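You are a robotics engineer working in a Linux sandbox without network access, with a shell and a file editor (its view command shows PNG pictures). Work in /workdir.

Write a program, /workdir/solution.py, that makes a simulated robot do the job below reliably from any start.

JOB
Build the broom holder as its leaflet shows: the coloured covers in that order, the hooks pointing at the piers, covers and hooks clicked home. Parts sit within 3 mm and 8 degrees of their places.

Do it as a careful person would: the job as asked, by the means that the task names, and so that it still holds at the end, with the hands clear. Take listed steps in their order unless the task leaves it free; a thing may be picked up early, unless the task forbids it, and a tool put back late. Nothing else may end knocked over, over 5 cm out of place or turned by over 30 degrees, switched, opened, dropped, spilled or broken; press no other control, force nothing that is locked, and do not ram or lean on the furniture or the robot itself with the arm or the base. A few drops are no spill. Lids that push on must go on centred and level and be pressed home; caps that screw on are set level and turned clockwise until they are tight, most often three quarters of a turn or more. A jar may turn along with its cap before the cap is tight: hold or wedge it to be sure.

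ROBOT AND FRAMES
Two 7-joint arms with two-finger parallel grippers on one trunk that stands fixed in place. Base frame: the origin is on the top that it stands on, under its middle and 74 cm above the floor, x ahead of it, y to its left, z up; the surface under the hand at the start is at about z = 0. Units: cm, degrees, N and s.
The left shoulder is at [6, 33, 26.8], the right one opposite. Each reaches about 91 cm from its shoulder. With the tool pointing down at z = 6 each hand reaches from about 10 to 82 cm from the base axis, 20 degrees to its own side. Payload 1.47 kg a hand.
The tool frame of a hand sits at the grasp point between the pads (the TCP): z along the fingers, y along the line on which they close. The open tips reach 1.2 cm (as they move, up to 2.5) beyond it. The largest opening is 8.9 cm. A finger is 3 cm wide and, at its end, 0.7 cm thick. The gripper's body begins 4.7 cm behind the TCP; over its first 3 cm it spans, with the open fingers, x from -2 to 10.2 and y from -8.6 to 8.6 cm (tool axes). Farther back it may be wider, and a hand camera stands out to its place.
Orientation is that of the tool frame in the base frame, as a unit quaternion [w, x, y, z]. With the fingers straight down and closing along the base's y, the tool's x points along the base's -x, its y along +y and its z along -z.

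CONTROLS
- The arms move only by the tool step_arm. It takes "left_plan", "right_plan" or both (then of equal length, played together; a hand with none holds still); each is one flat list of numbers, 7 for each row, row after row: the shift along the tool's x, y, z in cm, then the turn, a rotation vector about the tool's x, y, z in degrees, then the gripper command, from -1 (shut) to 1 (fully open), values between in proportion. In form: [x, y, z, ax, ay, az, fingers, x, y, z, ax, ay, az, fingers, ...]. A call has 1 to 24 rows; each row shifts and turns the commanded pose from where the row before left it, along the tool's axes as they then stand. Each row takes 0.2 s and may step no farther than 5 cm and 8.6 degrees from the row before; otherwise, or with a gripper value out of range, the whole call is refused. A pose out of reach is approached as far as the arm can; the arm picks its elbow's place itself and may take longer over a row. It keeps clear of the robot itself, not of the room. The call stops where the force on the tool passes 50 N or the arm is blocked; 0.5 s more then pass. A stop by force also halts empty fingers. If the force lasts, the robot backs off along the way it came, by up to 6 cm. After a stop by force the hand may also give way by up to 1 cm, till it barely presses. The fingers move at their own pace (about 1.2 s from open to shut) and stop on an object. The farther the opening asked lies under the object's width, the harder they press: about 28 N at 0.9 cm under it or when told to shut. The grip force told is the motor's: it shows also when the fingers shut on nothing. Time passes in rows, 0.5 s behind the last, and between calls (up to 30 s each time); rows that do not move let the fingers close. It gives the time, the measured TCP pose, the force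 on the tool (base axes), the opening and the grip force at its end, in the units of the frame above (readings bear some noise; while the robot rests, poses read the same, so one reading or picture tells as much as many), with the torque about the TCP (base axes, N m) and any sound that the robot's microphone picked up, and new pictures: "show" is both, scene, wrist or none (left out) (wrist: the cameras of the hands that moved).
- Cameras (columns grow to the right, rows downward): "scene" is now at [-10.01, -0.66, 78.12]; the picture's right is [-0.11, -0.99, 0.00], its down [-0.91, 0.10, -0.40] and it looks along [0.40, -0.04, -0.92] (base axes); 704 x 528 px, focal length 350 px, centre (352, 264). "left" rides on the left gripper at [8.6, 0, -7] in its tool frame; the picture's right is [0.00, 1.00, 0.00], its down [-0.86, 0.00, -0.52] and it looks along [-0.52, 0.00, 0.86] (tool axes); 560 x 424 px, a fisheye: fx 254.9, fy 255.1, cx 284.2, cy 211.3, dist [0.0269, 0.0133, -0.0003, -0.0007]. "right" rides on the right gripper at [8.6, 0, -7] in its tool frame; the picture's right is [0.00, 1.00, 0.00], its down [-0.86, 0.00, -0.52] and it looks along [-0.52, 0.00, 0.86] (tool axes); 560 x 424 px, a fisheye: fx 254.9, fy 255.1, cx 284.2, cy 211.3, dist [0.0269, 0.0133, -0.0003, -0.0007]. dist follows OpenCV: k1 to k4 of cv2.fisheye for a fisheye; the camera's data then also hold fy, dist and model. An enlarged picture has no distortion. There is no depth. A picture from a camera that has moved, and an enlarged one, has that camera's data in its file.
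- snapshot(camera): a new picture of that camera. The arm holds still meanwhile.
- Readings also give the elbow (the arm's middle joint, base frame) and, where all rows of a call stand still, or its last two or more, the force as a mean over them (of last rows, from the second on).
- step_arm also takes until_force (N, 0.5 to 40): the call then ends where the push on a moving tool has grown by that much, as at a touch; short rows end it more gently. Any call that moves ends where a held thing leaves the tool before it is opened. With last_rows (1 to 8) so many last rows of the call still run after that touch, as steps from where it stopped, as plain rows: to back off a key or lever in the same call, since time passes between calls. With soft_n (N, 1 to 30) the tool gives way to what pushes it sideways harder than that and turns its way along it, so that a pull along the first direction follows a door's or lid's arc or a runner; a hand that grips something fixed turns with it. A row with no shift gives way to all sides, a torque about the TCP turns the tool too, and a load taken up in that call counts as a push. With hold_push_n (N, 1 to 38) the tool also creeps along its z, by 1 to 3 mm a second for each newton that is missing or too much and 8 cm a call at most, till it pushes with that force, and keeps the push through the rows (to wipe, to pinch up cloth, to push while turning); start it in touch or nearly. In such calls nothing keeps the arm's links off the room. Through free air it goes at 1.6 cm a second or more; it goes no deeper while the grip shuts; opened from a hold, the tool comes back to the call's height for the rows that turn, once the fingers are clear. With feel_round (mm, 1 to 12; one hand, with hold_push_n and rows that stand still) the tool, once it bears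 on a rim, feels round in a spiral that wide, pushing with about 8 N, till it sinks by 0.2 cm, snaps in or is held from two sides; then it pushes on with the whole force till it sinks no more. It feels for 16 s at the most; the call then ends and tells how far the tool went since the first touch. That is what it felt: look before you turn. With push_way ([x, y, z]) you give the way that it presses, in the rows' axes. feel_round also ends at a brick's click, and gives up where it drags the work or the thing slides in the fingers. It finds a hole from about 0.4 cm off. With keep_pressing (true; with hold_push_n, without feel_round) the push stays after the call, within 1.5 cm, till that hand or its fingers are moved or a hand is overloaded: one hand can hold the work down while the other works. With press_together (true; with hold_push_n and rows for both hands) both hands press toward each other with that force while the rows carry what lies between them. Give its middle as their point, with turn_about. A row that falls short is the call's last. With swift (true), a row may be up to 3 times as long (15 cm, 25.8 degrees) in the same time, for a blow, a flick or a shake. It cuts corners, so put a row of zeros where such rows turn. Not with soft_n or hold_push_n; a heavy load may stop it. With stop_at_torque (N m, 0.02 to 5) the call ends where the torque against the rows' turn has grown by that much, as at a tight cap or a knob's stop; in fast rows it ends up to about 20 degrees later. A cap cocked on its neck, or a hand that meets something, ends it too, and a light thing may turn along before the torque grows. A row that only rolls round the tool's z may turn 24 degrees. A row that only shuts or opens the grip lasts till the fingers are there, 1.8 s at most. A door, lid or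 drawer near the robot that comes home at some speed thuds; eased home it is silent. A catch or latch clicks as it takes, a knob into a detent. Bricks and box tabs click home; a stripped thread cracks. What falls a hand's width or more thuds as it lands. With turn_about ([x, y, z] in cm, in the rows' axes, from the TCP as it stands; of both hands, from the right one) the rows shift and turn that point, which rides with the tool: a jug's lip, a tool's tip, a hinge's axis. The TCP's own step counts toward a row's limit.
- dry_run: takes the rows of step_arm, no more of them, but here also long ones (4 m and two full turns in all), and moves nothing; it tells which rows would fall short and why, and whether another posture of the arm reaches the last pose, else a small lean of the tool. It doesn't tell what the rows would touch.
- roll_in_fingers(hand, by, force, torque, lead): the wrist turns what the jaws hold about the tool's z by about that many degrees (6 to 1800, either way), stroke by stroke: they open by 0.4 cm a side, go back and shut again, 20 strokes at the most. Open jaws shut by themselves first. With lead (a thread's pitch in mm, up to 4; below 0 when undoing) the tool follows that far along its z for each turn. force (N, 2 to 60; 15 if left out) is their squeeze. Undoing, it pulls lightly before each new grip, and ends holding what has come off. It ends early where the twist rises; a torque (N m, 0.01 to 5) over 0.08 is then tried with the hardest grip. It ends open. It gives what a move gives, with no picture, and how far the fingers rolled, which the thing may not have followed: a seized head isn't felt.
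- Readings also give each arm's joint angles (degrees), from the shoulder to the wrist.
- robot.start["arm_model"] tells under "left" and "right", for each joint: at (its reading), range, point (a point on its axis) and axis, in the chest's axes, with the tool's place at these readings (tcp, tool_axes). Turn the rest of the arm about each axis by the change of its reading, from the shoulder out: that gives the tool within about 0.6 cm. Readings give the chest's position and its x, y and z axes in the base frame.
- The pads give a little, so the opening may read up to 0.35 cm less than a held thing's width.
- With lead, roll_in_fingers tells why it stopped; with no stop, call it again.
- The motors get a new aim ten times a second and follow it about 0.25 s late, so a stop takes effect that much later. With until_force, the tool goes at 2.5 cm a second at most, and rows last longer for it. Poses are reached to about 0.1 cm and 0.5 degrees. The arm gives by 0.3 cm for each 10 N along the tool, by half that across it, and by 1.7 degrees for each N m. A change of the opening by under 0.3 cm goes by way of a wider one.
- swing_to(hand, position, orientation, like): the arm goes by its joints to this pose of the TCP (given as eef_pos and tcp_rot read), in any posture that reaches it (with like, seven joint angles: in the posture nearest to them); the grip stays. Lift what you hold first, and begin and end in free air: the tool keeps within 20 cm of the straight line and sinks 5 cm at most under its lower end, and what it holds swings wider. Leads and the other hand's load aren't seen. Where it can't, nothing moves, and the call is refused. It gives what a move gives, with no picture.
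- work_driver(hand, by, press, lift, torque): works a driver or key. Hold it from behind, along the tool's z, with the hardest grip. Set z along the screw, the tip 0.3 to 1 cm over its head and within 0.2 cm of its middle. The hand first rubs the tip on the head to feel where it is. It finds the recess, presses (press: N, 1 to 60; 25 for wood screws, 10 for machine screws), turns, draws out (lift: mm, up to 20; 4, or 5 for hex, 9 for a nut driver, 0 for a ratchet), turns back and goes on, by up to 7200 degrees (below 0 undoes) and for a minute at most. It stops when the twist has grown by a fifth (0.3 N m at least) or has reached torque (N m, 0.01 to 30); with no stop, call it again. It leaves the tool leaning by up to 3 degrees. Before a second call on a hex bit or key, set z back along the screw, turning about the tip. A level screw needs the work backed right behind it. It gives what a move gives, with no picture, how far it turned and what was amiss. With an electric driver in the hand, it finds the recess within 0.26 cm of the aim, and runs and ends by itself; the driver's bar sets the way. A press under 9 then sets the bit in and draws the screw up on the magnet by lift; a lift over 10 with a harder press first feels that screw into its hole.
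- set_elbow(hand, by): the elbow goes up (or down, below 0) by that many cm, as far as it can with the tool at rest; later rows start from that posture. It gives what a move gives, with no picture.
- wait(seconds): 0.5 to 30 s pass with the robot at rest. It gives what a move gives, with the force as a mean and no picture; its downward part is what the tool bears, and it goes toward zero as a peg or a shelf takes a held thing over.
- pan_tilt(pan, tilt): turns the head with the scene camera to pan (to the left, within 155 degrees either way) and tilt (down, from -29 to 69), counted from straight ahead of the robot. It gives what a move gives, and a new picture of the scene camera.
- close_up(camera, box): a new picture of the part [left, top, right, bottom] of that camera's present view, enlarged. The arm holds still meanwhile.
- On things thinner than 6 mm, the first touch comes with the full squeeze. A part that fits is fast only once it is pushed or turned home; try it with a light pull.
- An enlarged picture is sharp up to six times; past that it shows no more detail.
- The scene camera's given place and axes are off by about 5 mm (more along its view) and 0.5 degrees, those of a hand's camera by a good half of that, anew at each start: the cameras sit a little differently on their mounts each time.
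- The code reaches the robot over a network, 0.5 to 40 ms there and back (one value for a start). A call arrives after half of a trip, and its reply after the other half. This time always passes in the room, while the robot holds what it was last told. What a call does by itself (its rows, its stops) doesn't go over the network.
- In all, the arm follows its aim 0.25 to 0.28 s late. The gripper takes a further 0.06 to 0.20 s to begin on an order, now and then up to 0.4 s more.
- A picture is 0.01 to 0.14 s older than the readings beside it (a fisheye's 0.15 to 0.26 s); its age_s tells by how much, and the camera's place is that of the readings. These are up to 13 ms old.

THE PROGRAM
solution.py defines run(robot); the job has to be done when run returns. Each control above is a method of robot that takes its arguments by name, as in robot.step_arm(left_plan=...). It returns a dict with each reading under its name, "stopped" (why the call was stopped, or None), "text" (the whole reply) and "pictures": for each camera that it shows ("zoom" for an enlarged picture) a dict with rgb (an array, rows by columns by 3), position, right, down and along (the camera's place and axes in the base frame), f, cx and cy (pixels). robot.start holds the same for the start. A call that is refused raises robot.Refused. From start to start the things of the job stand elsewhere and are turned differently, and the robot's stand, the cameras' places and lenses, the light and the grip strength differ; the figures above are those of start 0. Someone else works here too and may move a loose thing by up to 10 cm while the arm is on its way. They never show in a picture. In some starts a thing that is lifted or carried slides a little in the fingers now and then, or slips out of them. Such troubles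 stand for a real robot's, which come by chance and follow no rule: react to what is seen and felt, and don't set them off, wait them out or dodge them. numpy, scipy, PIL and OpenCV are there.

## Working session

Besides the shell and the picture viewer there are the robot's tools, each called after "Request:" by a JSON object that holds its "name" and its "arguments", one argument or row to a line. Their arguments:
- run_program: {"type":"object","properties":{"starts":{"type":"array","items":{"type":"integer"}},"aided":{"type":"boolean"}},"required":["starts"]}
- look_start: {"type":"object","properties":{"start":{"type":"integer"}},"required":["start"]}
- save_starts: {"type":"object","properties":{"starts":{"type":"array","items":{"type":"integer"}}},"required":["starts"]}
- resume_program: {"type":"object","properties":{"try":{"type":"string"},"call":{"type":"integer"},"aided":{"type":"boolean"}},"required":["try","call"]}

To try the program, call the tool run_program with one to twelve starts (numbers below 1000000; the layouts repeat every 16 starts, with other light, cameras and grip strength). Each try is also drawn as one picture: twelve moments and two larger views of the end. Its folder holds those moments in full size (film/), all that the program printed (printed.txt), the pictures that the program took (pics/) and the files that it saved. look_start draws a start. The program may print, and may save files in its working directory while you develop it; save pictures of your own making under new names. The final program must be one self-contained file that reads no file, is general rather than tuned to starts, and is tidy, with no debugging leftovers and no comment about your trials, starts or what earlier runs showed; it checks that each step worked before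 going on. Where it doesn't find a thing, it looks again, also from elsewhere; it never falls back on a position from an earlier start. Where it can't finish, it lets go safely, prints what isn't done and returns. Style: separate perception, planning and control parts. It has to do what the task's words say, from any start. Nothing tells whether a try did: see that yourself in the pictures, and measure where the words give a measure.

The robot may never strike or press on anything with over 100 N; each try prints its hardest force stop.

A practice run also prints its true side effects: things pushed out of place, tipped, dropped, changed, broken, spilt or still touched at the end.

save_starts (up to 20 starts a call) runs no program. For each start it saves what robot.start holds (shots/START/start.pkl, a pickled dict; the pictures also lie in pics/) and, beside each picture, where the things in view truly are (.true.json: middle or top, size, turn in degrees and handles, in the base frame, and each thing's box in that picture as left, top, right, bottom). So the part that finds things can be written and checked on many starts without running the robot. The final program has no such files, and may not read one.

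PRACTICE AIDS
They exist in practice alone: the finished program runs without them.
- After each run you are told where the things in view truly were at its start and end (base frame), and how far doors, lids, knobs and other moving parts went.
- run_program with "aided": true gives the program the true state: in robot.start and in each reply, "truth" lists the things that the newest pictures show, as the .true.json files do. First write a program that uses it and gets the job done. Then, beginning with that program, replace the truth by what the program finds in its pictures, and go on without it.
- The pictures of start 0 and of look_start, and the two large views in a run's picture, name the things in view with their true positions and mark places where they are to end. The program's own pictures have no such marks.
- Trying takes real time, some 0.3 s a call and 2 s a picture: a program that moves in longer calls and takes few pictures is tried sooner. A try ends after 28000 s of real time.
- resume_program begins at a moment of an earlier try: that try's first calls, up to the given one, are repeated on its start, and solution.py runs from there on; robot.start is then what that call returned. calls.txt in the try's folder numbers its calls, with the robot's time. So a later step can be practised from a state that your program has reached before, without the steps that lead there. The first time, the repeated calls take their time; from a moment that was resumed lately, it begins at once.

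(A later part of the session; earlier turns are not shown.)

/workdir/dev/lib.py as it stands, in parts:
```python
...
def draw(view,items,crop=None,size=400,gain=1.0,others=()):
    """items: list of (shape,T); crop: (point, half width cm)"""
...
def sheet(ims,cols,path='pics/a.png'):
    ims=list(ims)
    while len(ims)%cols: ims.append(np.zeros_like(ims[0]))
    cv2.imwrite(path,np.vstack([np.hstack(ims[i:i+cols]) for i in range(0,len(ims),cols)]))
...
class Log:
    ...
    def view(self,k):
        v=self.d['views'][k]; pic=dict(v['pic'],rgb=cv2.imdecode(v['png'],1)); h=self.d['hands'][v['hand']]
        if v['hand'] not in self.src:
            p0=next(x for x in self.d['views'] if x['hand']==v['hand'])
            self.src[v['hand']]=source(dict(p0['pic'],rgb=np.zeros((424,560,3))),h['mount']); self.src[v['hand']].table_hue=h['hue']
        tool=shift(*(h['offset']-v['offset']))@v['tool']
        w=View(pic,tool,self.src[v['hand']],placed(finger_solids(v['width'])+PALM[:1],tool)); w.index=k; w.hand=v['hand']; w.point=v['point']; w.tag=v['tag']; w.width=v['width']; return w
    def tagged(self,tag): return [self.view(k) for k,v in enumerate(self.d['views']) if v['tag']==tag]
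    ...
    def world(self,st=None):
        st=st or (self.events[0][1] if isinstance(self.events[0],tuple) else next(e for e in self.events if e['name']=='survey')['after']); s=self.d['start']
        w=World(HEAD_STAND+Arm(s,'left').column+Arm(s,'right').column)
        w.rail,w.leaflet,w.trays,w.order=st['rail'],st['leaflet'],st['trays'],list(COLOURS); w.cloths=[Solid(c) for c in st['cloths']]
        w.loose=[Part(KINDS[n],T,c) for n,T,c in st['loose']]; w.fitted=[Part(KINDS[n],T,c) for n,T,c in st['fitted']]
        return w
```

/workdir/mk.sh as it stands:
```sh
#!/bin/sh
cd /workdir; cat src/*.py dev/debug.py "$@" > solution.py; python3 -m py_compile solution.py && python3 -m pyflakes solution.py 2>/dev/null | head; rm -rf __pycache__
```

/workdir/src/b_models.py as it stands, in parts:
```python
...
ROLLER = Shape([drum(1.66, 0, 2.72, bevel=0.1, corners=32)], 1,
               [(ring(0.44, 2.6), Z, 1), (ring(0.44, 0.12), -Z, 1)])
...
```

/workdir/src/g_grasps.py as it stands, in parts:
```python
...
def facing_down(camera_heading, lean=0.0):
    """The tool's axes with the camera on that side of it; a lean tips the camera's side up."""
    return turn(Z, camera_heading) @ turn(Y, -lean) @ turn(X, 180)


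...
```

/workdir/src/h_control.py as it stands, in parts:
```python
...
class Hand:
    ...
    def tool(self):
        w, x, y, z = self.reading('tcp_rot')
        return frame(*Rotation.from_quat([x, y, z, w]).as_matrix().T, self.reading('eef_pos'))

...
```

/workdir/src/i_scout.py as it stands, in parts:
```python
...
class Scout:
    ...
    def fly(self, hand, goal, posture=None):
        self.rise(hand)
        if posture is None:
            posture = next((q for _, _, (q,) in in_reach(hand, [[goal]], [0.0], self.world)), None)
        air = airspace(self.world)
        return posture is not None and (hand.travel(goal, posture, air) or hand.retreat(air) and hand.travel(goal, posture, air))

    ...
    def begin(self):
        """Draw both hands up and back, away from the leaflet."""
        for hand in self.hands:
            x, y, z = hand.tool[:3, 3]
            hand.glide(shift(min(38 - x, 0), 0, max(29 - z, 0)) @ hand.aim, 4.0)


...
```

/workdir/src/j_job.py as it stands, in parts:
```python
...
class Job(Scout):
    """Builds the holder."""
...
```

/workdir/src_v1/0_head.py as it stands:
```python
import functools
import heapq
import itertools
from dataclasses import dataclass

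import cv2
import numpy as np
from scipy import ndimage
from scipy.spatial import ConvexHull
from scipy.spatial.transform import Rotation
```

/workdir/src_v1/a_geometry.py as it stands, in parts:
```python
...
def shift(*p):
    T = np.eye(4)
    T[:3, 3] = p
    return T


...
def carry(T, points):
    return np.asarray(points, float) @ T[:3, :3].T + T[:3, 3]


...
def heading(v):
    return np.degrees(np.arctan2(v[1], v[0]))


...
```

```bash
cd /workdir; f(){ grep -v "touch step_arm\|confirm#\|pick#\|REFUSED" $1 | cut -c7-150; }; f runs/016_start227/trace.txt | awk '/fetch#261/{p=1} p' | grep -v "look_for\|inspect\|sight_load" | head -60; grep STOPPED runs/016_start227/trace.txt | cut -c180-330
```

```text
c826 v199] fetch#261 hook
c826 v199]  approach#262 hook@[ 45.  -34.4   1.2]  -> 
c829 v199]  approach#263 hook@[ 45.  -34.4   1.2]  -> right grip(w0.8 c1.14) at[ 44.49 -33.04   3.49] tilt49
c836 v200]  put_down#266 right 
c839 v200]   bring#267 right  -> T[ 44.71 -34.67   0.4 ]
c857 v205] fetch#271 hook
c857 v205]  approach#272 hook@[ 48.1 -32.6   1.2]  -> 
c860 v205]  approach#273 hook@[ 48.1 -32.6   1.2]  -> right grip(w1.1 c0.64) at[ 49.22 -31.36   3.48] tilt30
c865 v206]  put_down#276 right 
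c868 v206]   bring#277 right  -> T[ 45.17 -34.79   0.4 ]
c872 v207]   bring#279 right  -> T[ 45.17 -34.79   0.4 ]
c890 v212] fetch#283 hook
c894 v212]  approach#284 hook@[ 44.3 -33.1   1.2]  -> right grip(w1.1 c0.68) at[ 43.44 -31.54   3.38] tilt44
c900 v213] insert#287 right
c902 v213]    no travel right [17.58 19.67 14.2 ]
c903 v213]    no travel right [17.58 19.67 14.2 ]
c905 v213]    no travel right [17.58 19.67 14.2 ]
c906 v213]    no travel right [17.58 19.67 14.2 ]
c906 v213]  bring#288 SETBACK there is no way to bring the hook to its place []
c906 v213]  insert#287 SETBACK there is no way to bring the hook to its place []
c906 v213] insert#289 right
c908 v213]    no travel right [17.58 19.67 14.2 ]
c909 v213]    no travel right [17.58 19.67 14.2 ]
c911 v213]    no travel right [17.58 19.67 14.2 ]
c912 v213]    no travel right [17.58 19.67 14.2 ]
c912 v213]  bring#290 SETBACK there is no way to bring the hook to its place []
c912 v213]  insert#289 SETBACK there is no way to bring the hook to its place []
c912 v213] get_rid#291 right
c912 v213]  put_down#292 right 
c915 v213]   bring#293 right  -> T[ 45.29 -47.83   0.  ]
c919 v214]   bring#295 right  -> T[ 45.29 -34.33   0.4 ]
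c937 v219] fetch#299 hook
c938 v219]    no travel right [ 28.05 -44.41  12.35]
c942 v219]  approach#300 hook@[ 43.7 -35.3   1.2]  -> right grip(w1.1 c0.68) at[ 42.22 -36.22   3.36] tilt45
c948 v220] insert#303 right
c950 v220]      STOPPED stopped (right hand): the force on the tool passed its limit at 50 N (the readings are from after the stop); the command
c950 v220]    no travel right [17.61 19.71 14.44]
c951 v220]      STOPPED stopped (right hand): the force on the tool passed its limit at 50 N (the readings are from after the stop); the command
c951 v220]    no travel right [17.61 19.71 14.44]
c952 v220]    no travel right [17.61 19.71 14.44]
c953 v220]    no travel right [17.61 19.71 14.44]
c953 v220]  bring#304 SETBACK there is no way to bring the hook to its place []
c953 v220]  insert#303 SETBACK there is no way to bring the hook to its place []
c953 v220] insert#305 right
c955 v220]    no travel right [17.61 19.71 14.44]
c956 v220]    no travel right [17.61 19.71 14.44]
c958 v220]    no travel right [17.61 19.71 14.44]
c959 v220]    no travel right [17.61 19.71 14.44]
c959 v220]  bring#306 SETBACK there is no way to bring the hook to its place []
c959 v220]  insert#305 SETBACK there is no way to bring the hook to its place []
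c959 v220] get_rid#307 right
c959 v220]  put_down#308 right 
c961 v220]   bring#309 right  -> T[ 45.29 -34.33   0.4 ]
c965 v221]   bring#311 right  -> T[ 45.34 -34.5    0.4 ]
c983 v226] fetch#315 hook
c986 v226]    no travel left [ 36.45 -34.27  12.74]
c987 v226]    no travel left [ 36.45 -34.27  12.74]
c987 v226]  approach#316 hook@[ 43.4 -34.5   1.2]  -> 
c988 v226]    no travel left [ 36.45 -34.27  12.74]
c989 v226]    no travel left [ 36.45 -34.27  12.74]
ne swing_to None [ 57.37 -16.21  56.94] F [0.8, 0.2, -2.2]
ne swing_to None [ 56.27 -10.95  56.55] F [-1.1, 0.0, -2.2]
```

```bash
cd /workdir; cat > dev/q6.py <<'E'
exec(open('/workdir/dev/lib.py').read())
ims=[]
for run,ns in (('016_start227',(52,55,75)),('016_start228',(52,75,85,55,88))):
  L=Log(run)
  for n in ns:
    e=L.events[n]; 
    if e['name']=='sits_home': v=L.view(e['fits'][0][1][0]); T=e['fits'][0][2]
    else:
        v=L.tagged(e['tag'])[0]; T=v.tool@e['load'][0][1]
    ims.append(draw(v,[(ROLLER,T)],(carry(T,ROLLER.middle),2.6),350,2.0))
sheet(ims,4)
E
timeout 100 python3 dev/q6.py
```

```text
(no output)
```

View /workdir/pics/a.png

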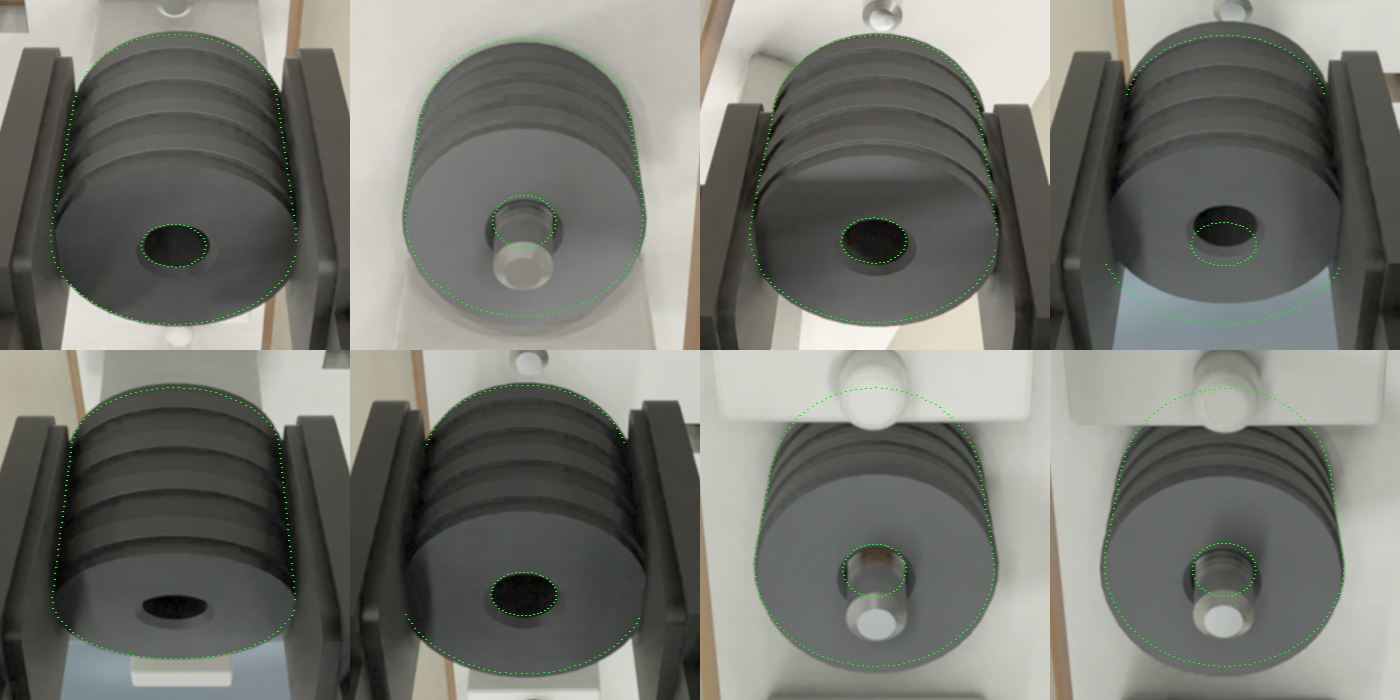

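View /workdir/runs/016_start227/film.png

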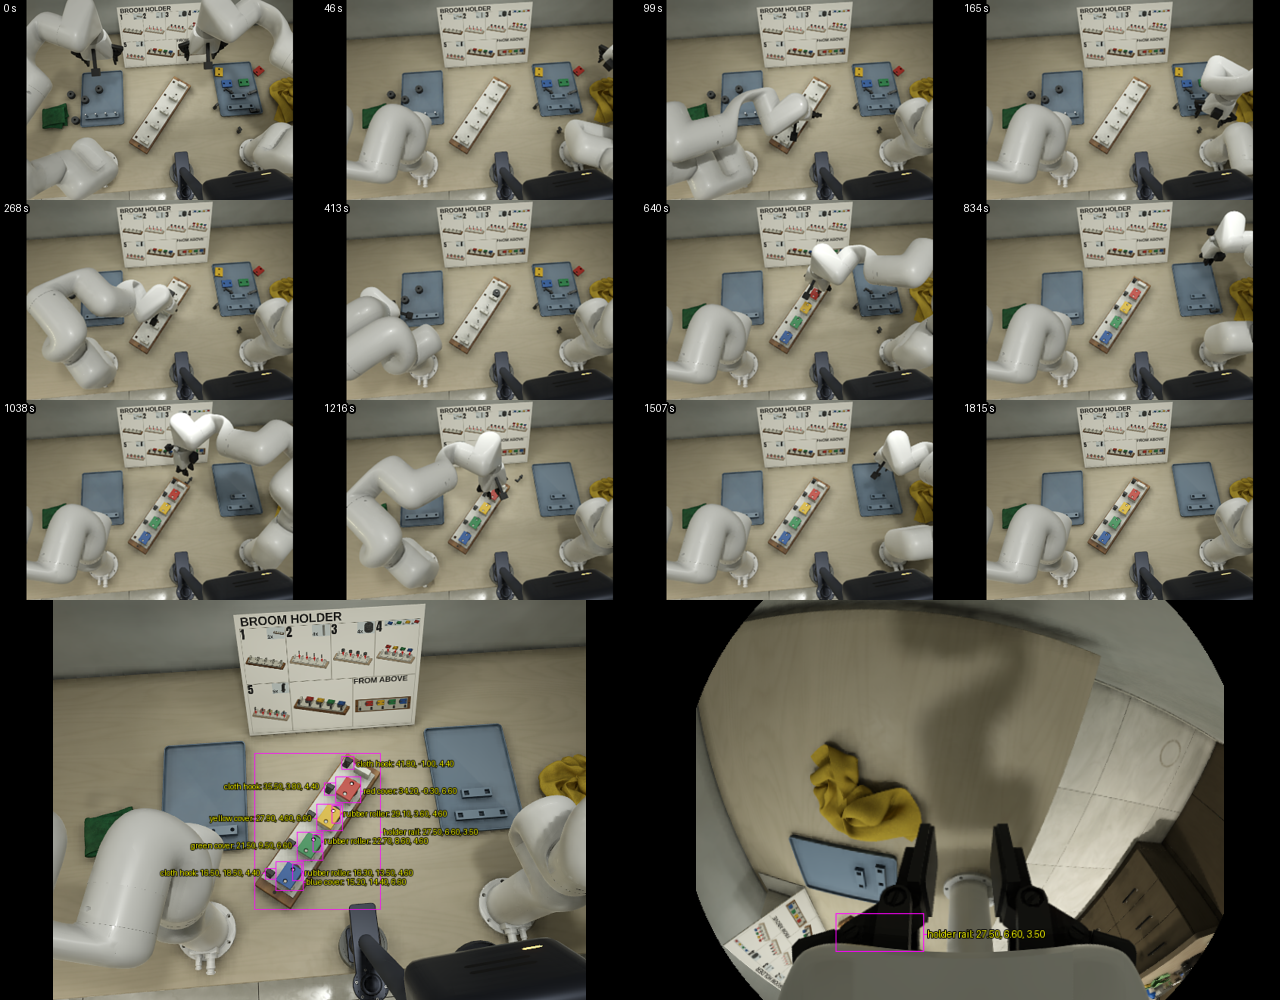

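```bash
cd /workdir; cat > dev/exp6.py <<'E'
def run(robot):
    ims=[robot.pan_tilt(pan=p,tilt=t)['pictures']['scene']['rgb'] for p,t in ((0,15),)]
    cv2.imwrite('room.png',np.hstack(ims)[:,:,::-1])
E
./mk.sh dev/exp6.py; cat > dev/q7.py <<'E'
exec(open('/workdir/dev/lib.py').read())
for s in (227,228,229,230):
    L=Log(f'016_start{s}'); w=L.world(); print(s,w.leaflet[:3,3],heading(w.leaflet[:3,0]))
L=Log('016_start227'); e=L.events[303]; print(e['hands']['right'][0]); e=L.events[305]; print(e['hands']['right'][0],e['hands']['right'][1])
E
python3 dev/q7.py
```

```text
227 [53.426  1.346  0.018] 0.6287164440622445
228 [43.973  5.78   0.182] -1.529729381101888
229 [55.162 -5.216  0.041] 0.42447417344138744
230 [55.358 -6.811  0.023] -1.695309698785485
[  75.8  -89.7  -71.3  157.6   86.9  -56.2 -150.1]
[ 70.4  12.9   1.5  93.5   9.4 101.9  19. ] [[ 0.527  0.794 -0.303 14.99 ]
 [ 0.689 -0.607 -0.395  8.02 ]
 [-0.498 -0.    -0.867 27.   ]
 [ 0.     0.     0.     1.   ]]
```

Request:
{"name": "run_program", "arguments": {
  "starts": [227,228,229,230],
  "aided": true
}}

```text
start 227: the program crashed; ended at 0 s after 1 calls; force stops 0; side effects: none; picture: runs/017_start227/film.png
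truly, at the start (base frame, cm): holder rail middle [27.7, 6.1, 3.5], turned 143.0 degrees; steel axle middle [28.3, 40.1, 2.9], turned -90.0 degrees; rubber roller middle [40.1, 48.2, 1.4], turned -55.0 degrees; steel axle middle [28.3, 35.7, 2.9], turned -90.0 degrees; rubber roller middle [27.1, 45.6, 1.4], turned 127.0 degrees; steel axle middle [28.3, 31.3, 2.9], turned -90.0 degrees; rubber roller middle [41.8, 34.9, 1.8], turned -122.0 degrees; steel axle middle [28.3, 26.9, 2.9], turned -90.0 degrees; rubber roller middle [36.9, 41.4, 1.8], turned 24.0 degrees; red cover middle [46.3, -44.6, 0.6], turned 125.0 degrees; yellow cover middle [47.0, -24.5, 1.0], turned 170.0 degrees; green cover middle [40.3, -35.7, 1.0], turned -90.0 degrees; blue cover middle [40.4, -27.3, 1.0], turned -91.0 degrees; cloth hook middle [28.6, -19.6, 2.3], turned -143.0 degrees; cloth hook middle [16.3, -28.1, 2.3], turned -63.0 degrees; cloth hook middle [25.7, -37.8, 1.2], turned 98.0 degrees
truly, at the end (base frame, cm): holder rail middle [27.7, 6.1, 3.5], turned 143.0 degrees; steel axle middle [28.3, 40.1, 2.9], turned -90.0 degrees; rubber roller middle [40.1, 48.2, 1.4], turned -55.0 degrees; steel axle middle [28.3, 35.7, 2.9], turned -90.0 degrees; rubber roller middle [27.1, 45.6, 1.4], turned 127.0 degrees; steel axle middle [28.3, 31.3, 2.9], turned -90.0 degrees; rubber roller middle [41.8, 34.9, 1.8], turned -122.0 degrees; steel axle middle [28.3, 26.9, 2.9], turned -90.0 degrees; rubber roller middle [36.9, 41.4, 1.8], turned 24.0 degrees; red cover middle [46.3, -44.6, 0.6], turned 125.0 degrees; yellow cover middle [47.0, -24.5, 1.0], turned 170.0 degrees; green cover middle [40.3, -35.7, 1.0], turned -90.0 degrees; blue cover middle [40.4, -27.3, 1.0],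 turned -91.0 degrees; cloth hook middle [28.6, -19.6, 2.3], turned -143.0 degrees; cloth hook middle [16.3, -28.1, 2.3], turned -63.0 degrees; cloth hook middle [25.7, -37.8, 1.2], turned 98.0 degrees
Traceback (most recent call last):
  File "solution.py", line 2296, in run
    ims=[robot.pan_tilt(pan=p,tilt=t)['pictures']['scene']['rgb'] for p,t in ((0,15),)]
         ~~~~~~~~~~~~~~^^^^^^^^^^^^^^
Refused: no such method

start 228: the program crashed; ended at 0 s after 1 calls; force stops 0; side effects: none; picture: runs/017_start228/film.png
truly, at the start (base frame, cm): holder rail middle [27.0, -0.1, 3.5], turned -89.0 degrees; steel axle middle [18.3, 40.1, 2.9], turned -90.0 degrees; rubber roller middle [17.5, 18.6, 1.4], turned -6.0 degrees; steel axle middle [18.3, 35.7, 2.9], turned -90.0 degrees; rubber roller middle [36.9, 1.4, 1.4], turned -94.0 degrees; steel axle middle [18.3, 31.3, 2.9], turned -90.0 degrees; rubber roller middle [36.8, 51.1, 1.4], turned -145.0 degrees; steel axle middle [18.3, 26.9, 2.9], turned -90.0 degrees; rubber roller middle [39.2, 28.4, 1.8], turned 37.0 degrees; red cover middle [37.3, -35.7, 1.0], turned -90.0 degrees; yellow cover middle [37.3, -27.3, 1.0], turned -90.0 degrees; green cover middle [30.3, -35.7, 1.0], turned -90.0 degrees; blue cover middle [28.1, -26.7, 1.0], turned 33.0 degrees; cloth hook middle [16.3, -23.7, 1.5], turned -123.0 degrees; cloth hook middle [10.6, -22.9, 2.3], turned -153.0 degrees; cloth hook middle [19.6, -40.1, 2.7], turned -79.0 degrees
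truly, at the end (base frame, cm): holder rail middle [27.0, -0.1, 3.5], turned -89.0 degrees; steel axle middle [18.3, 40.1, 2.9], turned -90.0 degrees; rubber roller middle [17.5, 18.6, 1.4], turned -6.0 degrees; steel axle middle [18.3, 35.7, 2.9], turned -90.0 degrees; rubber roller middle [36.9, 1.4, 1.4], turned -94.0 degrees; steel axle middle [18.3, 31.3, 2.9], turned -90.0 degrees; rubber roller middle [36.8, 51.1, 1.4], turned -145.0 degrees; steel axle middle [18.3, 26.9, 2.9], turned -90.0 degrees; rubber roller middle [39.2, 28.4, 1.8], turned 37.0 degrees; red cover middle [37.3, -35.7, 1.0], turned -90.0 degrees; yellow cover middle [37.3, -27.3, 1.0], turned -90.0 degrees; green cover middle [30.3, -35.7, 1.0], turned -90.0 degrees; blue cover middle [28.1, -26.7, 1.0], turned 33.0 degrees; cloth hook middle [16.3, -23.7, 1.5], turned -123.0 degrees; cloth hook middle [10.6, -22.9, 2.3], turned -153.0 degrees; cloth hook middle [19.6, -40.1, 2.7], turned -79.0 degrees
Traceback (most recent call last):
  File "solution.py", line 2296, in run
    ims=[robot.pan_tilt(pan=p,tilt=t)['pictures']['scene']['rgb'] for p,t in ((0,15),)]
         ~~~~~~~~~~~~~~^^^^^^^^^^^^^^
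Refused: no such method

start 229: the program crashed; ended at 0 s after 1 calls; force stops 0; side effects: none; picture: runs/017_start229/film.png
truly, at the start (base frame, cm): holder rail middle [37.8, -9.0, 3.5], turned -90.0 degrees; steel axle middle [27.3, 29.7, 2.9], turned -90.0 degrees; rubber roller middle [24.3, 8.0, 1.4], turned -140.0 degrees; steel axle middle [27.3, 25.3, 2.9], turned -90.0 degrees; rubber roller middle [46.8, 3.8, 1.4], turned -23.0 degrees; steel axle middle [27.2, 20.9, 2.9], turned -90.0 degrees; rubber roller middle [21.1, 28.9, 1.4], turned -129.0 degrees; steel axle middle [27.2, 16.5, 2.9], turned -90.0 degrees; rubber roller middle [41.7, 31.0, 1.8], turned -132.0 degrees; red cover middle [45.8, -49.7, 1.0], turned 78.0 degrees; yellow cover middle [53.7, -37.2, 0.6], turned -89.0 degrees; green cover middle [39.9, -46.9, 1.0], turned -91.0 degrees; blue cover middle [38.4, -40.3, 1.0], turned -108.0 degrees; cloth hook middle [26.1, -29.2, 2.3], turned 153.0 degrees; cloth hook middle [17.6, -46.0, 0.8], turned -145.0 degrees; cloth hook middle [25.9, -50.4, 2.7], turned 93.0 degrees
truly, at the end (base frame, cm): holder rail middle [37.8, -9.0, 3.5], turned -90.0 degrees; steel axle middle [27.3, 29.7, 2.9], turned -90.0 degrees; rubber roller middle [24.3, 8.0, 1.4], turned -140.0 degrees; steel axle middle [27.3, 25.3, 2.9], turned -90.0 degrees; rubber roller middle [46.8, 3.8, 1.4], turned -23.0 degrees; steel axle middle [27.2, 20.9, 2.9], turned -90.0 degrees; rubber roller middle [21.1, 28.9, 1.4], turned -129.0 degrees; steel axle middle [27.2, 16.5, 2.9], turned -90.0 degrees; rubber roller middle [41.7, 31.0, 1.8], turned -132.0 degrees; red cover middle [45.8, -49.7, 1.0], turned 78.0 degrees; yellow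 cover middle [53.7, -37.2, 0.6], turned -89.0 degrees; green cover middle [39.9, -46.9, 1.0], turned -91.0 degrees; blue cover middle [38.4, -40.3, 1.0], turned -108.0 degrees; cloth hook middle [26.1, -29.2, 2.3], turned 153.0 degrees; cloth hook middle [17.6, -46.0, 0.8], turned -145.0 degrees; cloth hook middle [25.9, -50.4, 2.7], turned 93.0 degrees
Traceback (most recent call last):
  File "solution.py", line 2296, in run
    ims=[robot.pan_tilt(pan=p,tilt=t)['pictures']['scene']['rgb'] for p,t in ((0,15),)]
         ~~~~~~~~~~~~~~^^^^^^^^^^^^^^
Refused: no such method

start 230: the program crashed; ended at 0 s after 1 calls; force stops 0; side effects: none; picture: runs/017_start230/film.png
truly, at the start (base frame, cm): holder rail middle [34.8, -9.1, 3.5], turned 126.0 degrees; steel axle middle [28.3, 30.1, 2.9], turned -90.0 degrees; rubber roller middle [14.6, 23.2, 1.4], turned -10.0 degrees; steel axle middle [28.3, 25.7, 2.9], turned -90.0 degrees; rubber roller middle [16.7, 13.7, 1.4], turned 97.0 degrees; steel axle middle [28.3, 21.3, 2.9], turned -90.0 degrees; rubber roller middle [43.0, 31.5, 1.8], turned 7.0 degrees; steel axle middle [28.3, 16.9, 2.9], turned -90.0 degrees; rubber roller middle [36.2, 29.8, 1.8], turned 63.0 degrees; red cover middle [56.7, -48.1, 0.6], turned -71.0 degrees; yellow cover middle [58.5, -35.6, 0.6], turned -143.0 degrees; green cover middle [40.4, -45.4, 1.0], turned -89.0 degrees; blue cover middle [39.7, -34.3, 1.0], turned 84.0 degrees; cloth hook middle [24.2, -36.8, 1.4], turned 104.0 degrees; cloth hook middle [28.1, -41.5, 2.8], turned -89.0 degrees; cloth hook middle [25.4, -45.7, 2.7], turned 104.0 degrees
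truly, at the end (base frame, cm): holder rail middle [34.8, -9.1, 3.5], turned 126.0 degrees; steel axle middle [28.3, 30.1, 2.9], turned -90.0 degrees; rubber roller middle [14.6, 23.2, 1.4], turned -10.0 degrees; steel axle middle [28.3, 25.7, 2.9], turned -90.0 degrees; rubber roller middle [16.7, 13.7, 1.4], turned 97.0 degrees; steel axle middle [28.3, 21.3, 2.9], turned -90.0 degrees; rubber roller middle [43.0, 31.5, 1.8], turned 7.0 degrees; steel axle middle [28.3, 16.9, 2.9], turned -90.0 degrees; rubber roller middle [36.2, 29.8, 1.8], turned 63.0 degrees; red cover middle [56.7, -48.1, 0.6], turned -71.0 degrees; yellow cover middle [58.5, -35.6, 0.6], turned -143.0 degrees; green cover middle [40.4, -45.4, 1.0], turned -89.0 degrees; blue cover middle [39.7, -34.3, 1.0], turned 84.0 degrees; cloth hook middle [24.2, -36.8, 1.4], turned 104.0 degrees; cloth hook middle [28.1, -41.5, 2.8], turned -89.0 degrees; cloth hook middle [25.4, -45.7, 2.7], turned 104.0 degrees
Traceback (most recent call last):
  File "solution.py", line 2296, in run
    ims=[robot.pan_tilt(pan=p,tilt=t)['pictures']['scene']['rgb'] for p,t in ((0,15),)]
         ~~~~~~~~~~~~~~^^^^^^^^^^^^^^
Refused: no such method
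```

```bash
cd /workdir; cat > dev/exp6.py <<'E'
def run(robot):
    job=Job(robot); job.begin(); h=job.hands[0]; ims=[]
    for y,hd in ((25,0),):
        ok=job.fly(h,shift(35,y,42)@facing_down(hd,105))
        ims.append(robot.snapshot(camera='left')['pictures']['left']); print(ok,ims[-1]['position'],ims[-1]['along'],ims[-1]['down'])
    cv2.imwrite('room.png',cv2.resize(np.hstack([p['rgb'] for p in ims])[:,:,::-1],None,fx=1.5,fy=1.5))
E
./mk.sh dev/exp6.py
```

```text
(no output)
```

Request:
{"name": "run_program", "arguments": {
  "starts": [227],
  "aided": true
}}

```text
start 227: the program ran to its end; ended at 2 s after 3 calls; force stops 0; side effects: none; picture: runs/018_start227/film.png
truly, at the start (base frame, cm): holder rail middle [27.7, 6.1, 3.5], turned 143.0 degrees; steel axle middle [28.3, 40.1, 2.9], turned -90.0 degrees; rubber roller middle [40.1, 48.2, 1.4], turned -55.0 degrees; steel axle middle [28.3, 35.7, 2.9], turned -90.0 degrees; rubber roller middle [27.1, 45.6, 1.4], turned 127.0 degrees; steel axle middle [28.3, 31.3, 2.9], turned -90.0 degrees; rubber roller middle [41.8, 34.9, 1.8], turned -122.0 degrees; steel axle middle [28.3, 26.9, 2.9], turned -90.0 degrees; rubber roller middle [36.9, 41.4, 1.8], turned 24.0 degrees; red cover middle [46.3, -44.6, 0.6], turned 125.0 degrees; yellow cover middle [47.0, -24.5, 1.0], turned 170.0 degrees; green cover middle [40.3, -35.7, 1.0], turned -90.0 degrees; blue cover middle [40.4, -27.3, 1.0], turned -91.0 degrees; cloth hook middle [28.6, -19.6, 2.3], turned -143.0 degrees; cloth hook middle [16.3, -28.1, 2.3], turned -63.0 degrees; cloth hook middle [25.7, -37.8, 1.2], turned 98.0 degrees
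truly, at the end (base frame, cm): holder rail middle [27.7, 6.1, 3.5], turned 143.0 degrees; steel axle middle [28.3, 40.1, 2.9], turned -90.0 degrees; rubber roller middle [40.1, 48.2, 1.4], turned -55.0 degrees; steel axle middle [28.3, 35.7, 2.9], turned -90.0 degrees; rubber roller middle [27.1, 45.6, 1.4], turned 127.0 degrees; steel axle middle [28.3, 31.3, 2.9], turned -90.0 degrees; rubber roller middle [41.8, 34.9, 1.8], turned -122.0 degrees; steel axle middle [28.3, 26.9, 2.9], turned -90.0 degrees; rubber roller middle [36.9, 41.4, 1.8], turned 24.0 degrees; red cover middle [46.3, -44.6, 0.6], turned 125.0 degrees; yellow cover middle [47.0, -24.5, 1.0], turned 170.0 degrees; green cover middle [40.3, -35.7, 1.0], turned -90.0 degrees; blue cover middle [40.4, -27.3, 1.0], turned -91.0 degrees; cloth hook middle [28.6, -19.6, 2.3], turned -143.0 degrees; cloth hook middle [16.3, -28.1, 2.3], turned -63.0 degrees; cloth hook middle [25.7, -37.8, 1.2], turned 98.0 degrees
False [28.83 27.19 41.28] [ 0.52  0.   -0.86] [ 0.86 -0.    0.52]
```

View /workdir/runs/018_start227/room.png

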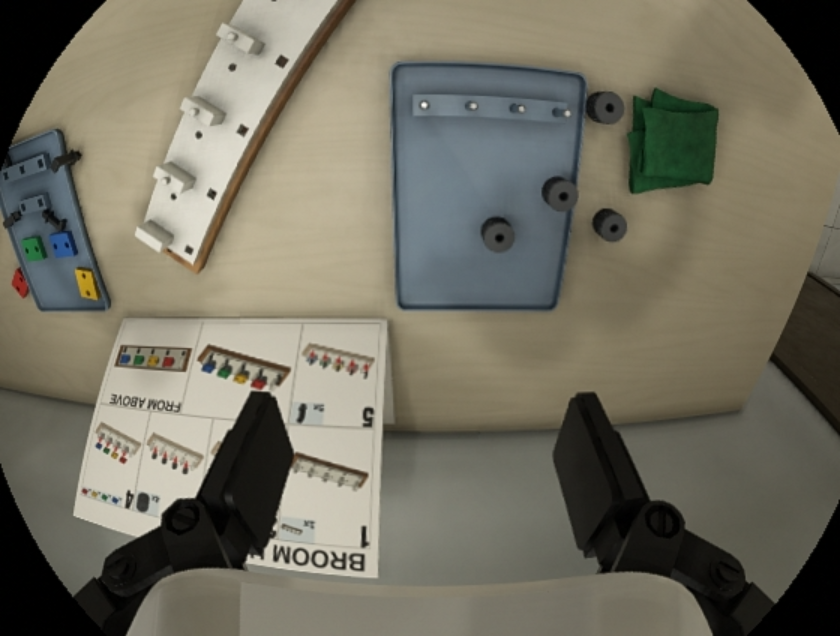

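```bash
cd /workdir && wc -l src/*.py && cat src/0_head.py src/a_geometry.py src/b_models.py
```

```text
    13 src/0_head.py
   119 src/a_geometry.py
   153 src/b_models.py
   252 src/c_edges.py
   410 src/d_search.py
   129 src/e_world.py
   187 src/f_arms.py
   280 src/g_grasps.py
   189 src/h_control.py
   157 src/i_scout.py
   300 src/j_job.py
  2189 total
import contextlib
import functools
import heapq
import itertools
from collections import Counter
from dataclasses import dataclass

import cv2
import numpy as np
from scipy import ndimage
from scipy.spatial import ConvexHull
from scipy.spatial.transform import Rotation

# --------------------------------------------------------------------------
# Geometry.  Poses are 4 x 4 matrices; units are cm, degrees and newtons.
# --------------------------------------------------------------------------

X, Y, Z = np.eye(3)


def unit(v):
    return v / np.linalg.norm(v, axis=-1, keepdims=True)


def shift(*p):
    T = np.eye(4)
    T[:3, 3] = p
    return T


def turn(axis, degrees=1.0):
    """The turn about an axis; with no angle given, the axis is a rotation vector."""
    T = np.eye(4)
    T[:3, :3] = cv2.Rodrigues(np.radians(degrees) * np.asarray(axis, float))[0]
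    return T


def frame(x, y, z, origin):
    T = shift(*origin)
    T[:3, :3] = np.column_stack([x, y, z])
    return T


def inverse(T):
    return frame(*T[:3, :3], -T[:3, :3].T @ T[:3, 3])


def carry(T, points):
    return np.asarray(points, float) @ T[:3, :3].T + T[:3, 3]


def nudge(T, d):
    """T shifted by d[:3] and turned about its own origin by d[3:], both in the outer axes."""
    out = turn(d[3:]) @ T
    out[:3, 3] = T[:3, 3] + d[:3]
    return out


def difference(A, B):
    """The nudge that takes B to A."""
    spin = Rotation.from_matrix(A[:3, :3] @ B[:3, :3].T).as_rotvec(degrees=True)
    return np.concatenate([A[:3, 3] - B[:3, 3], spin])


def gap(A, B):
    """Distance and angle between two poses."""
    d = difference(A, B)
    return np.linalg.norm(d[:3]), np.linalg.norm(d[3:])


def angle_between(a, b):
    return np.degrees(np.arccos(np.clip(unit(a) @ unit(b), -1, 1)))


def heading(v):
    return np.degrees(np.arctan2(v[1], v[0]))


def ring(radius, z, x=0.0, y=0.0, corners=24):
    a = np.linspace(0, 2 * np.pi, corners, endpoint=False)
    return np.column_stack([x + radius * np.cos(a), y + radius * np.sin(a), np.full(corners, z)])


def rectangle(half_x, half_y, z, x=0.0, y=0.0):
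    return np.array([[x + i * half_x, y + j * half_y, z] for i, j in ((-1, -1), (1, -1), (1, 1), (-1, 1))])


class Solid:
    """A convex body, known by its corners and by the planes that bound it."""

    def __init__(self, corners, planes=None):
        self.corners = np.asarray(corners, float)
        if planes is None:
            planes = np.unique(ConvexHull(self.corners).equations.round(5), axis=0)
        self.planes = planes

    def at(self, T):
        return Solid(carry(T, self.corners), self.planes @ inverse(T))

    def clearance(self, points):
        """How far the points lie outside (a lower bound; negative inside)."""
        return (points @ self.planes[:, :3].T + self.planes[:, 3]).max(-1)

    def meets(self, origin, rays, reach=np.inf):
        """Whether origin + t * ray is inside for some t between 0 and reach."""
        height = self.planes[:, :3] @ origin + self.planes[:, 3]
        slope = rays @ self.planes[:, :3].T
        t = -height / np.where(np.abs(slope) < 1e-9, 1e-9, slope)
        first = np.where(slope < 0, t, 0).max(1)
        last = np.where(slope < 0, np.inf, t).min(1)
        return np.maximum(first, 0) < np.minimum(last, reach)


def block(xs, ys, zs, bevel=0.0):
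    corners = np.array(list(itertools.product(xs, ys, zs)), float)
    if bevel:
        inward = bevel * np.sign(corners.mean(0) - corners)
        corners = np.vstack([corners + inward * (1 - axis) for axis in np.eye(3)])
    return Solid(corners)


def drum(radius, z0, z1, x=0.0, y=0.0, bevel=0.0, corners=24):
    levels = [(radius, z0 + bevel), (radius, z1 - bevel)]
    if bevel:
        levels += [(radius - bevel, z0), (radius - bevel, z1)]
    return Solid(np.vstack([ring(r, z, x, y, corners) for r, z in levels]))


def placed(solids, T):
    return [solid.at(T) for solid in solids]


# --------------------------------------------------------------------------
# Models: the kit, what stands round it, and the gripper
# --------------------------------------------------------------------------

class Shape:
    """Convex solids, the contrast of their outline (None: unused) and outlines marked on their faces."""

    def __init__(self, solids, contrast, marks=()):
        self.solids, self.contrast, self.marks = solids, contrast, list(marks)
        self.corners = np.vstack([solid.corners for solid in solids])
        self.middle = (self.corners.min(0) + self.corners.max(0)) / 2


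# The rail's x runs from the pier that has no stud to the far end, its y from the sockets to the piers.
PLATE_HALF, PLATE_Z, PIER_Z, PIN_Z = (17.5, 4.2), 3.2, 6.0, 6.9
PIER_XS, PIER_Y, SOCKET_Y = (-16.0, -8.0, 0.0, 8.0, 16.0), 1.4, -3.0
AXLE_XS = tuple(x - 3.0 for x in PIER_XS[1:])
RAIL = Shape(
    [block((-19.5, 19.5), (-4.8, 4.8), (0, 1.8)), block((-17.5, 17.5), (-4.2, 4.2), (1.8, PLATE_Z))]
    + [block((x - 0.75, x + 0.75), (PIER_Y - 1.9, PIER_Y + 1.9), (PLATE_Z, PIER_Z)) for x in PIER_XS]
    + [drum(0.4, PIER_Z, PIN_Z, x, PIER_Y, corners=8) for x in PIER_XS[1:]],
    None,
    [(rectangle(*PLATE_HALF, PLATE_Z), Z, -1)]
    + [(rectangle(0.52, 0.52, PLATE_Z, x, SOCKET_Y), Z, 1) for x in PIER_XS]
    + [(ring(0.415, PLATE_Z, x, PIER_Y), Z, 1) for x in AXLE_XS])
RAIL_HOLES = Shape(RAIL.solids, None, RAIL.marks[1:])

# Each part's origin is the middle of its underside as it is fitted; a hook's nose points along y.
AXLE = Shape([drum(0.4, 0, 4.9, bevel=0.12)], 0, [(ring(0.28, 4.9), Z, 0), (ring(0.28, 0), -Z, 0)])
ROLLER = Shape([drum(1.66, 0, 2.72, bevel=0.1, corners=32)], 1,
               [(ring(0.44, 2.6), Z, 1), (ring(0.44, 0.12), -Z, 1)])
COVER = Shape([block((-2.4, 2.4), (-1.9, 1.9), (0, 1.1), 0.03)], 0,
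              [(ring(0.47, z, x), side, 1) for x in (-1.5, 1.5) for z, side in ((1.1, Z), (0.0, -Z))])
COLOURS = ('red', 'yellow', 'green', 'blue')
HOOK_COLLAR = block((-0.8, 0.8), (-0.8, 0.8), (1.1, 1.43), 0.08)
HOOK = Shape([Solid(np.vstack([rectangle(0.39, 0.39, 0), rectangle(0.5, 0.5, 0.14), rectangle(0.5, 0.5, 1.1)])),
              HOOK_COLLAR,
              block((-0.56, 0.56), (-0.4, 0.4), (1.35, 4.3), 0.09),
              block((-0.56, 0.56), (-0.4, 1.48), (3.78, 4.5), 0.09)], 1)


@dataclass(eq=False)
class Kind:
    """What all parts of one sort have in common."""

    name: str
    shape: Shape
    symmetries: np.ndarray  # the poses that map the part onto itself
    pinches: tuple  # the axes along which fingers may close on it
    rests: tuple  # the turns in which it may be put down, each with a cost
    seats: list  # where it goes, in the rail's frame
    entry: float  # how far above its seat it first meets the rail
    clicks: bool


def symmetries(shape, spins):
    flip = shift(*shape.middle) @ turn(X, 180) @ shift(*-shape.middle)
    return np.array([turn(Z, 360 * k / spins) @ end for end in (np.eye(4), flip) for k in range(spins)])


UPRIGHT = np.eye(4)
AXLES = Kind('axle', AXLE, symmetries(AXLE, 18), (Y,), ((turn(X, 90), 0),),
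             [shift(x, PIER_Y, 2.0) for x in AXLE_XS], 1.2, False)
ROLLERS = Kind('roller', ROLLER, symmetries(ROLLER, 18), (Y,), ((UPRIGHT, 0),),
               [shift(x, PIER_Y, PLATE_Z) for x in AXLE_XS], PIN_Z - PLATE_Z, False)
COVERS = Kind('cover', COVER, symmetries(COVER, 2), (Y, X), ((UPRIGHT, 0),),
              [shift(x + 1.5, PIER_Y, PIER_Z) for x in AXLE_XS], PIN_Z - PIER_Z, True)
HOOKS = Kind('hook', HOOK, np.array([UPRIGHT]), (X, -X, Y, -Y, Z, -Z),
             ((UPRIGHT, 0), (turn(X, 98), 1.0), (turn(X, -75), 1.2), (turn(Y, 94), 2.0), (turn(Y, -94), 2.0)),
             [shift(x, SOCKET_Y, 2.1) for x in PIER_XS], 1.1, True)
STEPS = (AXLES, ROLLERS, COVERS, HOOKS)

# By the material that a search goes for: the tint by which it shows from near, and the kinds made of it.
MATERIALS = {'black': ('dark', (HOOKS, ROLLERS)), **{colour: (colour, (COVERS,)) for colour in COLOURS},
             'steel': ('steel', (AXLES,))}

TRAY_HALF, TRAY_FLOOR, TRAY_RIM = np.array([13.96, 9.96]), 0.4, 1.4
RACK_X, RACK_AXLE_YS = -9.5, (-6.6, -2.2, 2.2, 6.6)


def tray_shape(racks, hole):
    """A tray with racks, each given by its x, its height and the y of its holes."""
    x, y = TRAY_HALF
    solids = [block((-x, x), (-y, y), (0, TRAY_FLOOR))]
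    for s in (-1, 1):
        solids += [block((s * (x - 0.3), s * x), (-y, y), (0, TRAY_RIM)),
                   block((-x, x), (s * (y - 0.3), s * y), (0, TRAY_RIM))]
        solids += [block((s * (x - 0.65), s * x), (t * (y - 0.65), t * y), (0, TRAY_RIM)) for t in (-1, 1)]
    marks = [(rectangle(x - 0.15, y - 0.15, TRAY_RIM), Z, 1)]
    for x, z, ys in racks:
        solids.append(block((x - 1.1, x + 1.1), (ys[0] - 1.1, ys[-1] + 1.1), (0, z)))
        marks += [(rectangle(1.1, ys[-1] + 1.1, z, x), Z, -1)] + [(rectangle(hole, hole, z, x, y), Z, 1) for y in ys if hole]
    return Shape(solids, None, marks)


AXLE_TRAY = tray_shape([(RACK_X, 1.8, RACK_AXLE_YS)], 0)
HOOK_TRAY = tray_shape([(-10.0, 1.6, (-5, 0, 5)), (-4.5, 1.6, (-2.5, 2.5))], 0.55)
TRAYS = (AXLE_TRAY, HOOK_TRAY)

# The leaflet's origin is the middle of its lower edge; it leans back along x.  SHEET has x to the reader's right.
SHEET, SHEET_SIZE = turn(Y, 30) @ frame(-Y, Z, -X, (0, 21, 0)), np.array([42.0, 29.7])
SHEET_CORNERS = carry(SHEET, rectangle(*SHEET_SIZE / 2, 0, *SHEET_SIZE / 2))
LEAFLET = Shape([Solid(np.vstack([SHEET_CORNERS, SHEET_CORNERS[2:] * [1.1, 1, 0]]))], None,
                [(SHEET_CORNERS, SHEET[:3, 2], 0)])

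WALL = block((17, 60), (-150, 150), (0, 120))
HEAD_STAND = [drum(6.0, 0, 8.5, corners=12), block((-13, 8), (-3, 3), (8, 12)), block((-9, 2.5), (-4, 4), (12, 75))]


def finger_tip(width):
    """How far the finger tips reach beyond the TCP at this opening."""
    return np.sqrt(5.5 ** 2 - (width / 2 - 0.9) ** 2) - 2.99


@functools.lru_cache(maxsize=None)
def finger_solids(width):
    tip, inner = finger_tip(width), width / 2
    outer = max(5.5, inner + 4.2)
    solids = []
    for s in (-1, 1):
        link = ((inner + 0.3, 3.7), (inner + 1.7, 3.7), (outer, 6.5), (outer, 8.0), (inner + 0.3, 8.0))
        solids += [block((-1.5, 1.5), (s * inner, s * (inner + 0.7)), (tip - 4.2, tip)),
                   block((-0.9, 0.9), (s * (inner + 0.5), s * (inner + 1.4)), (tip - 4.6, tip - 1.1)),
                   Solid([[x, s * y, tip - back] for x in (-1.2, 1.2) for y, back in link])]
    return solids


PALM = [Solid(np.vstack([rectangle(2.0, 5.2, -4.7), rectangle(3.3, 5.2, -9.0), rectangle(3.8, 4.4, -14.5)])),
        block((-5.6, -2.5), (-1.5, 1.5), (-11.7, -7.7)),
        block((-1.3, 1.3), (-1.3, 1.3), (-2.5, 0.1)).at(shift(8.6, 0, -7) @ turn(Y, -31.2)),
        Solid([[x, y, z - dz] for x, z in ((3, -11.0), (8.6, -7.8)) for y in (-1, 1) for dz in (0, 1.2)])]


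def skin(solid, spacing):
    """Points spread over a solid's surface."""
    points = [solid.corners]
    for a, b, c in solid.corners[ConvexHull(solid.corners).simplices]:
        n = int(np.ceil(max(np.linalg.norm(b - a), np.linalg.norm(c - a), np.linalg.norm(c - b)) / spacing))
        points.append([a + (b - a) * i / n + (c - a) * j / n for i in range(n + 1) for j in range(n + 1 - i)])
    points = np.vstack(points)
    return points[np.unique(np.round(points / spacing), axis=0, return_index=True)[1]]


@functools.lru_cache(maxsize=None)
def finger_points(width):
    """Points on the fingers, closest together at the tips."""
    fine, coarse = (np.vstack([skin(solid, spacing) for solid in finger_solids(width)]) for spacing in (0.45, 1.1))
    return np.vstack([fine[fine[:, 2] > finger_tip(width) - 1.6], coarse])


PALM_POINTS = np.vstack([skin(solid, 1.6) for solid in PALM])
```

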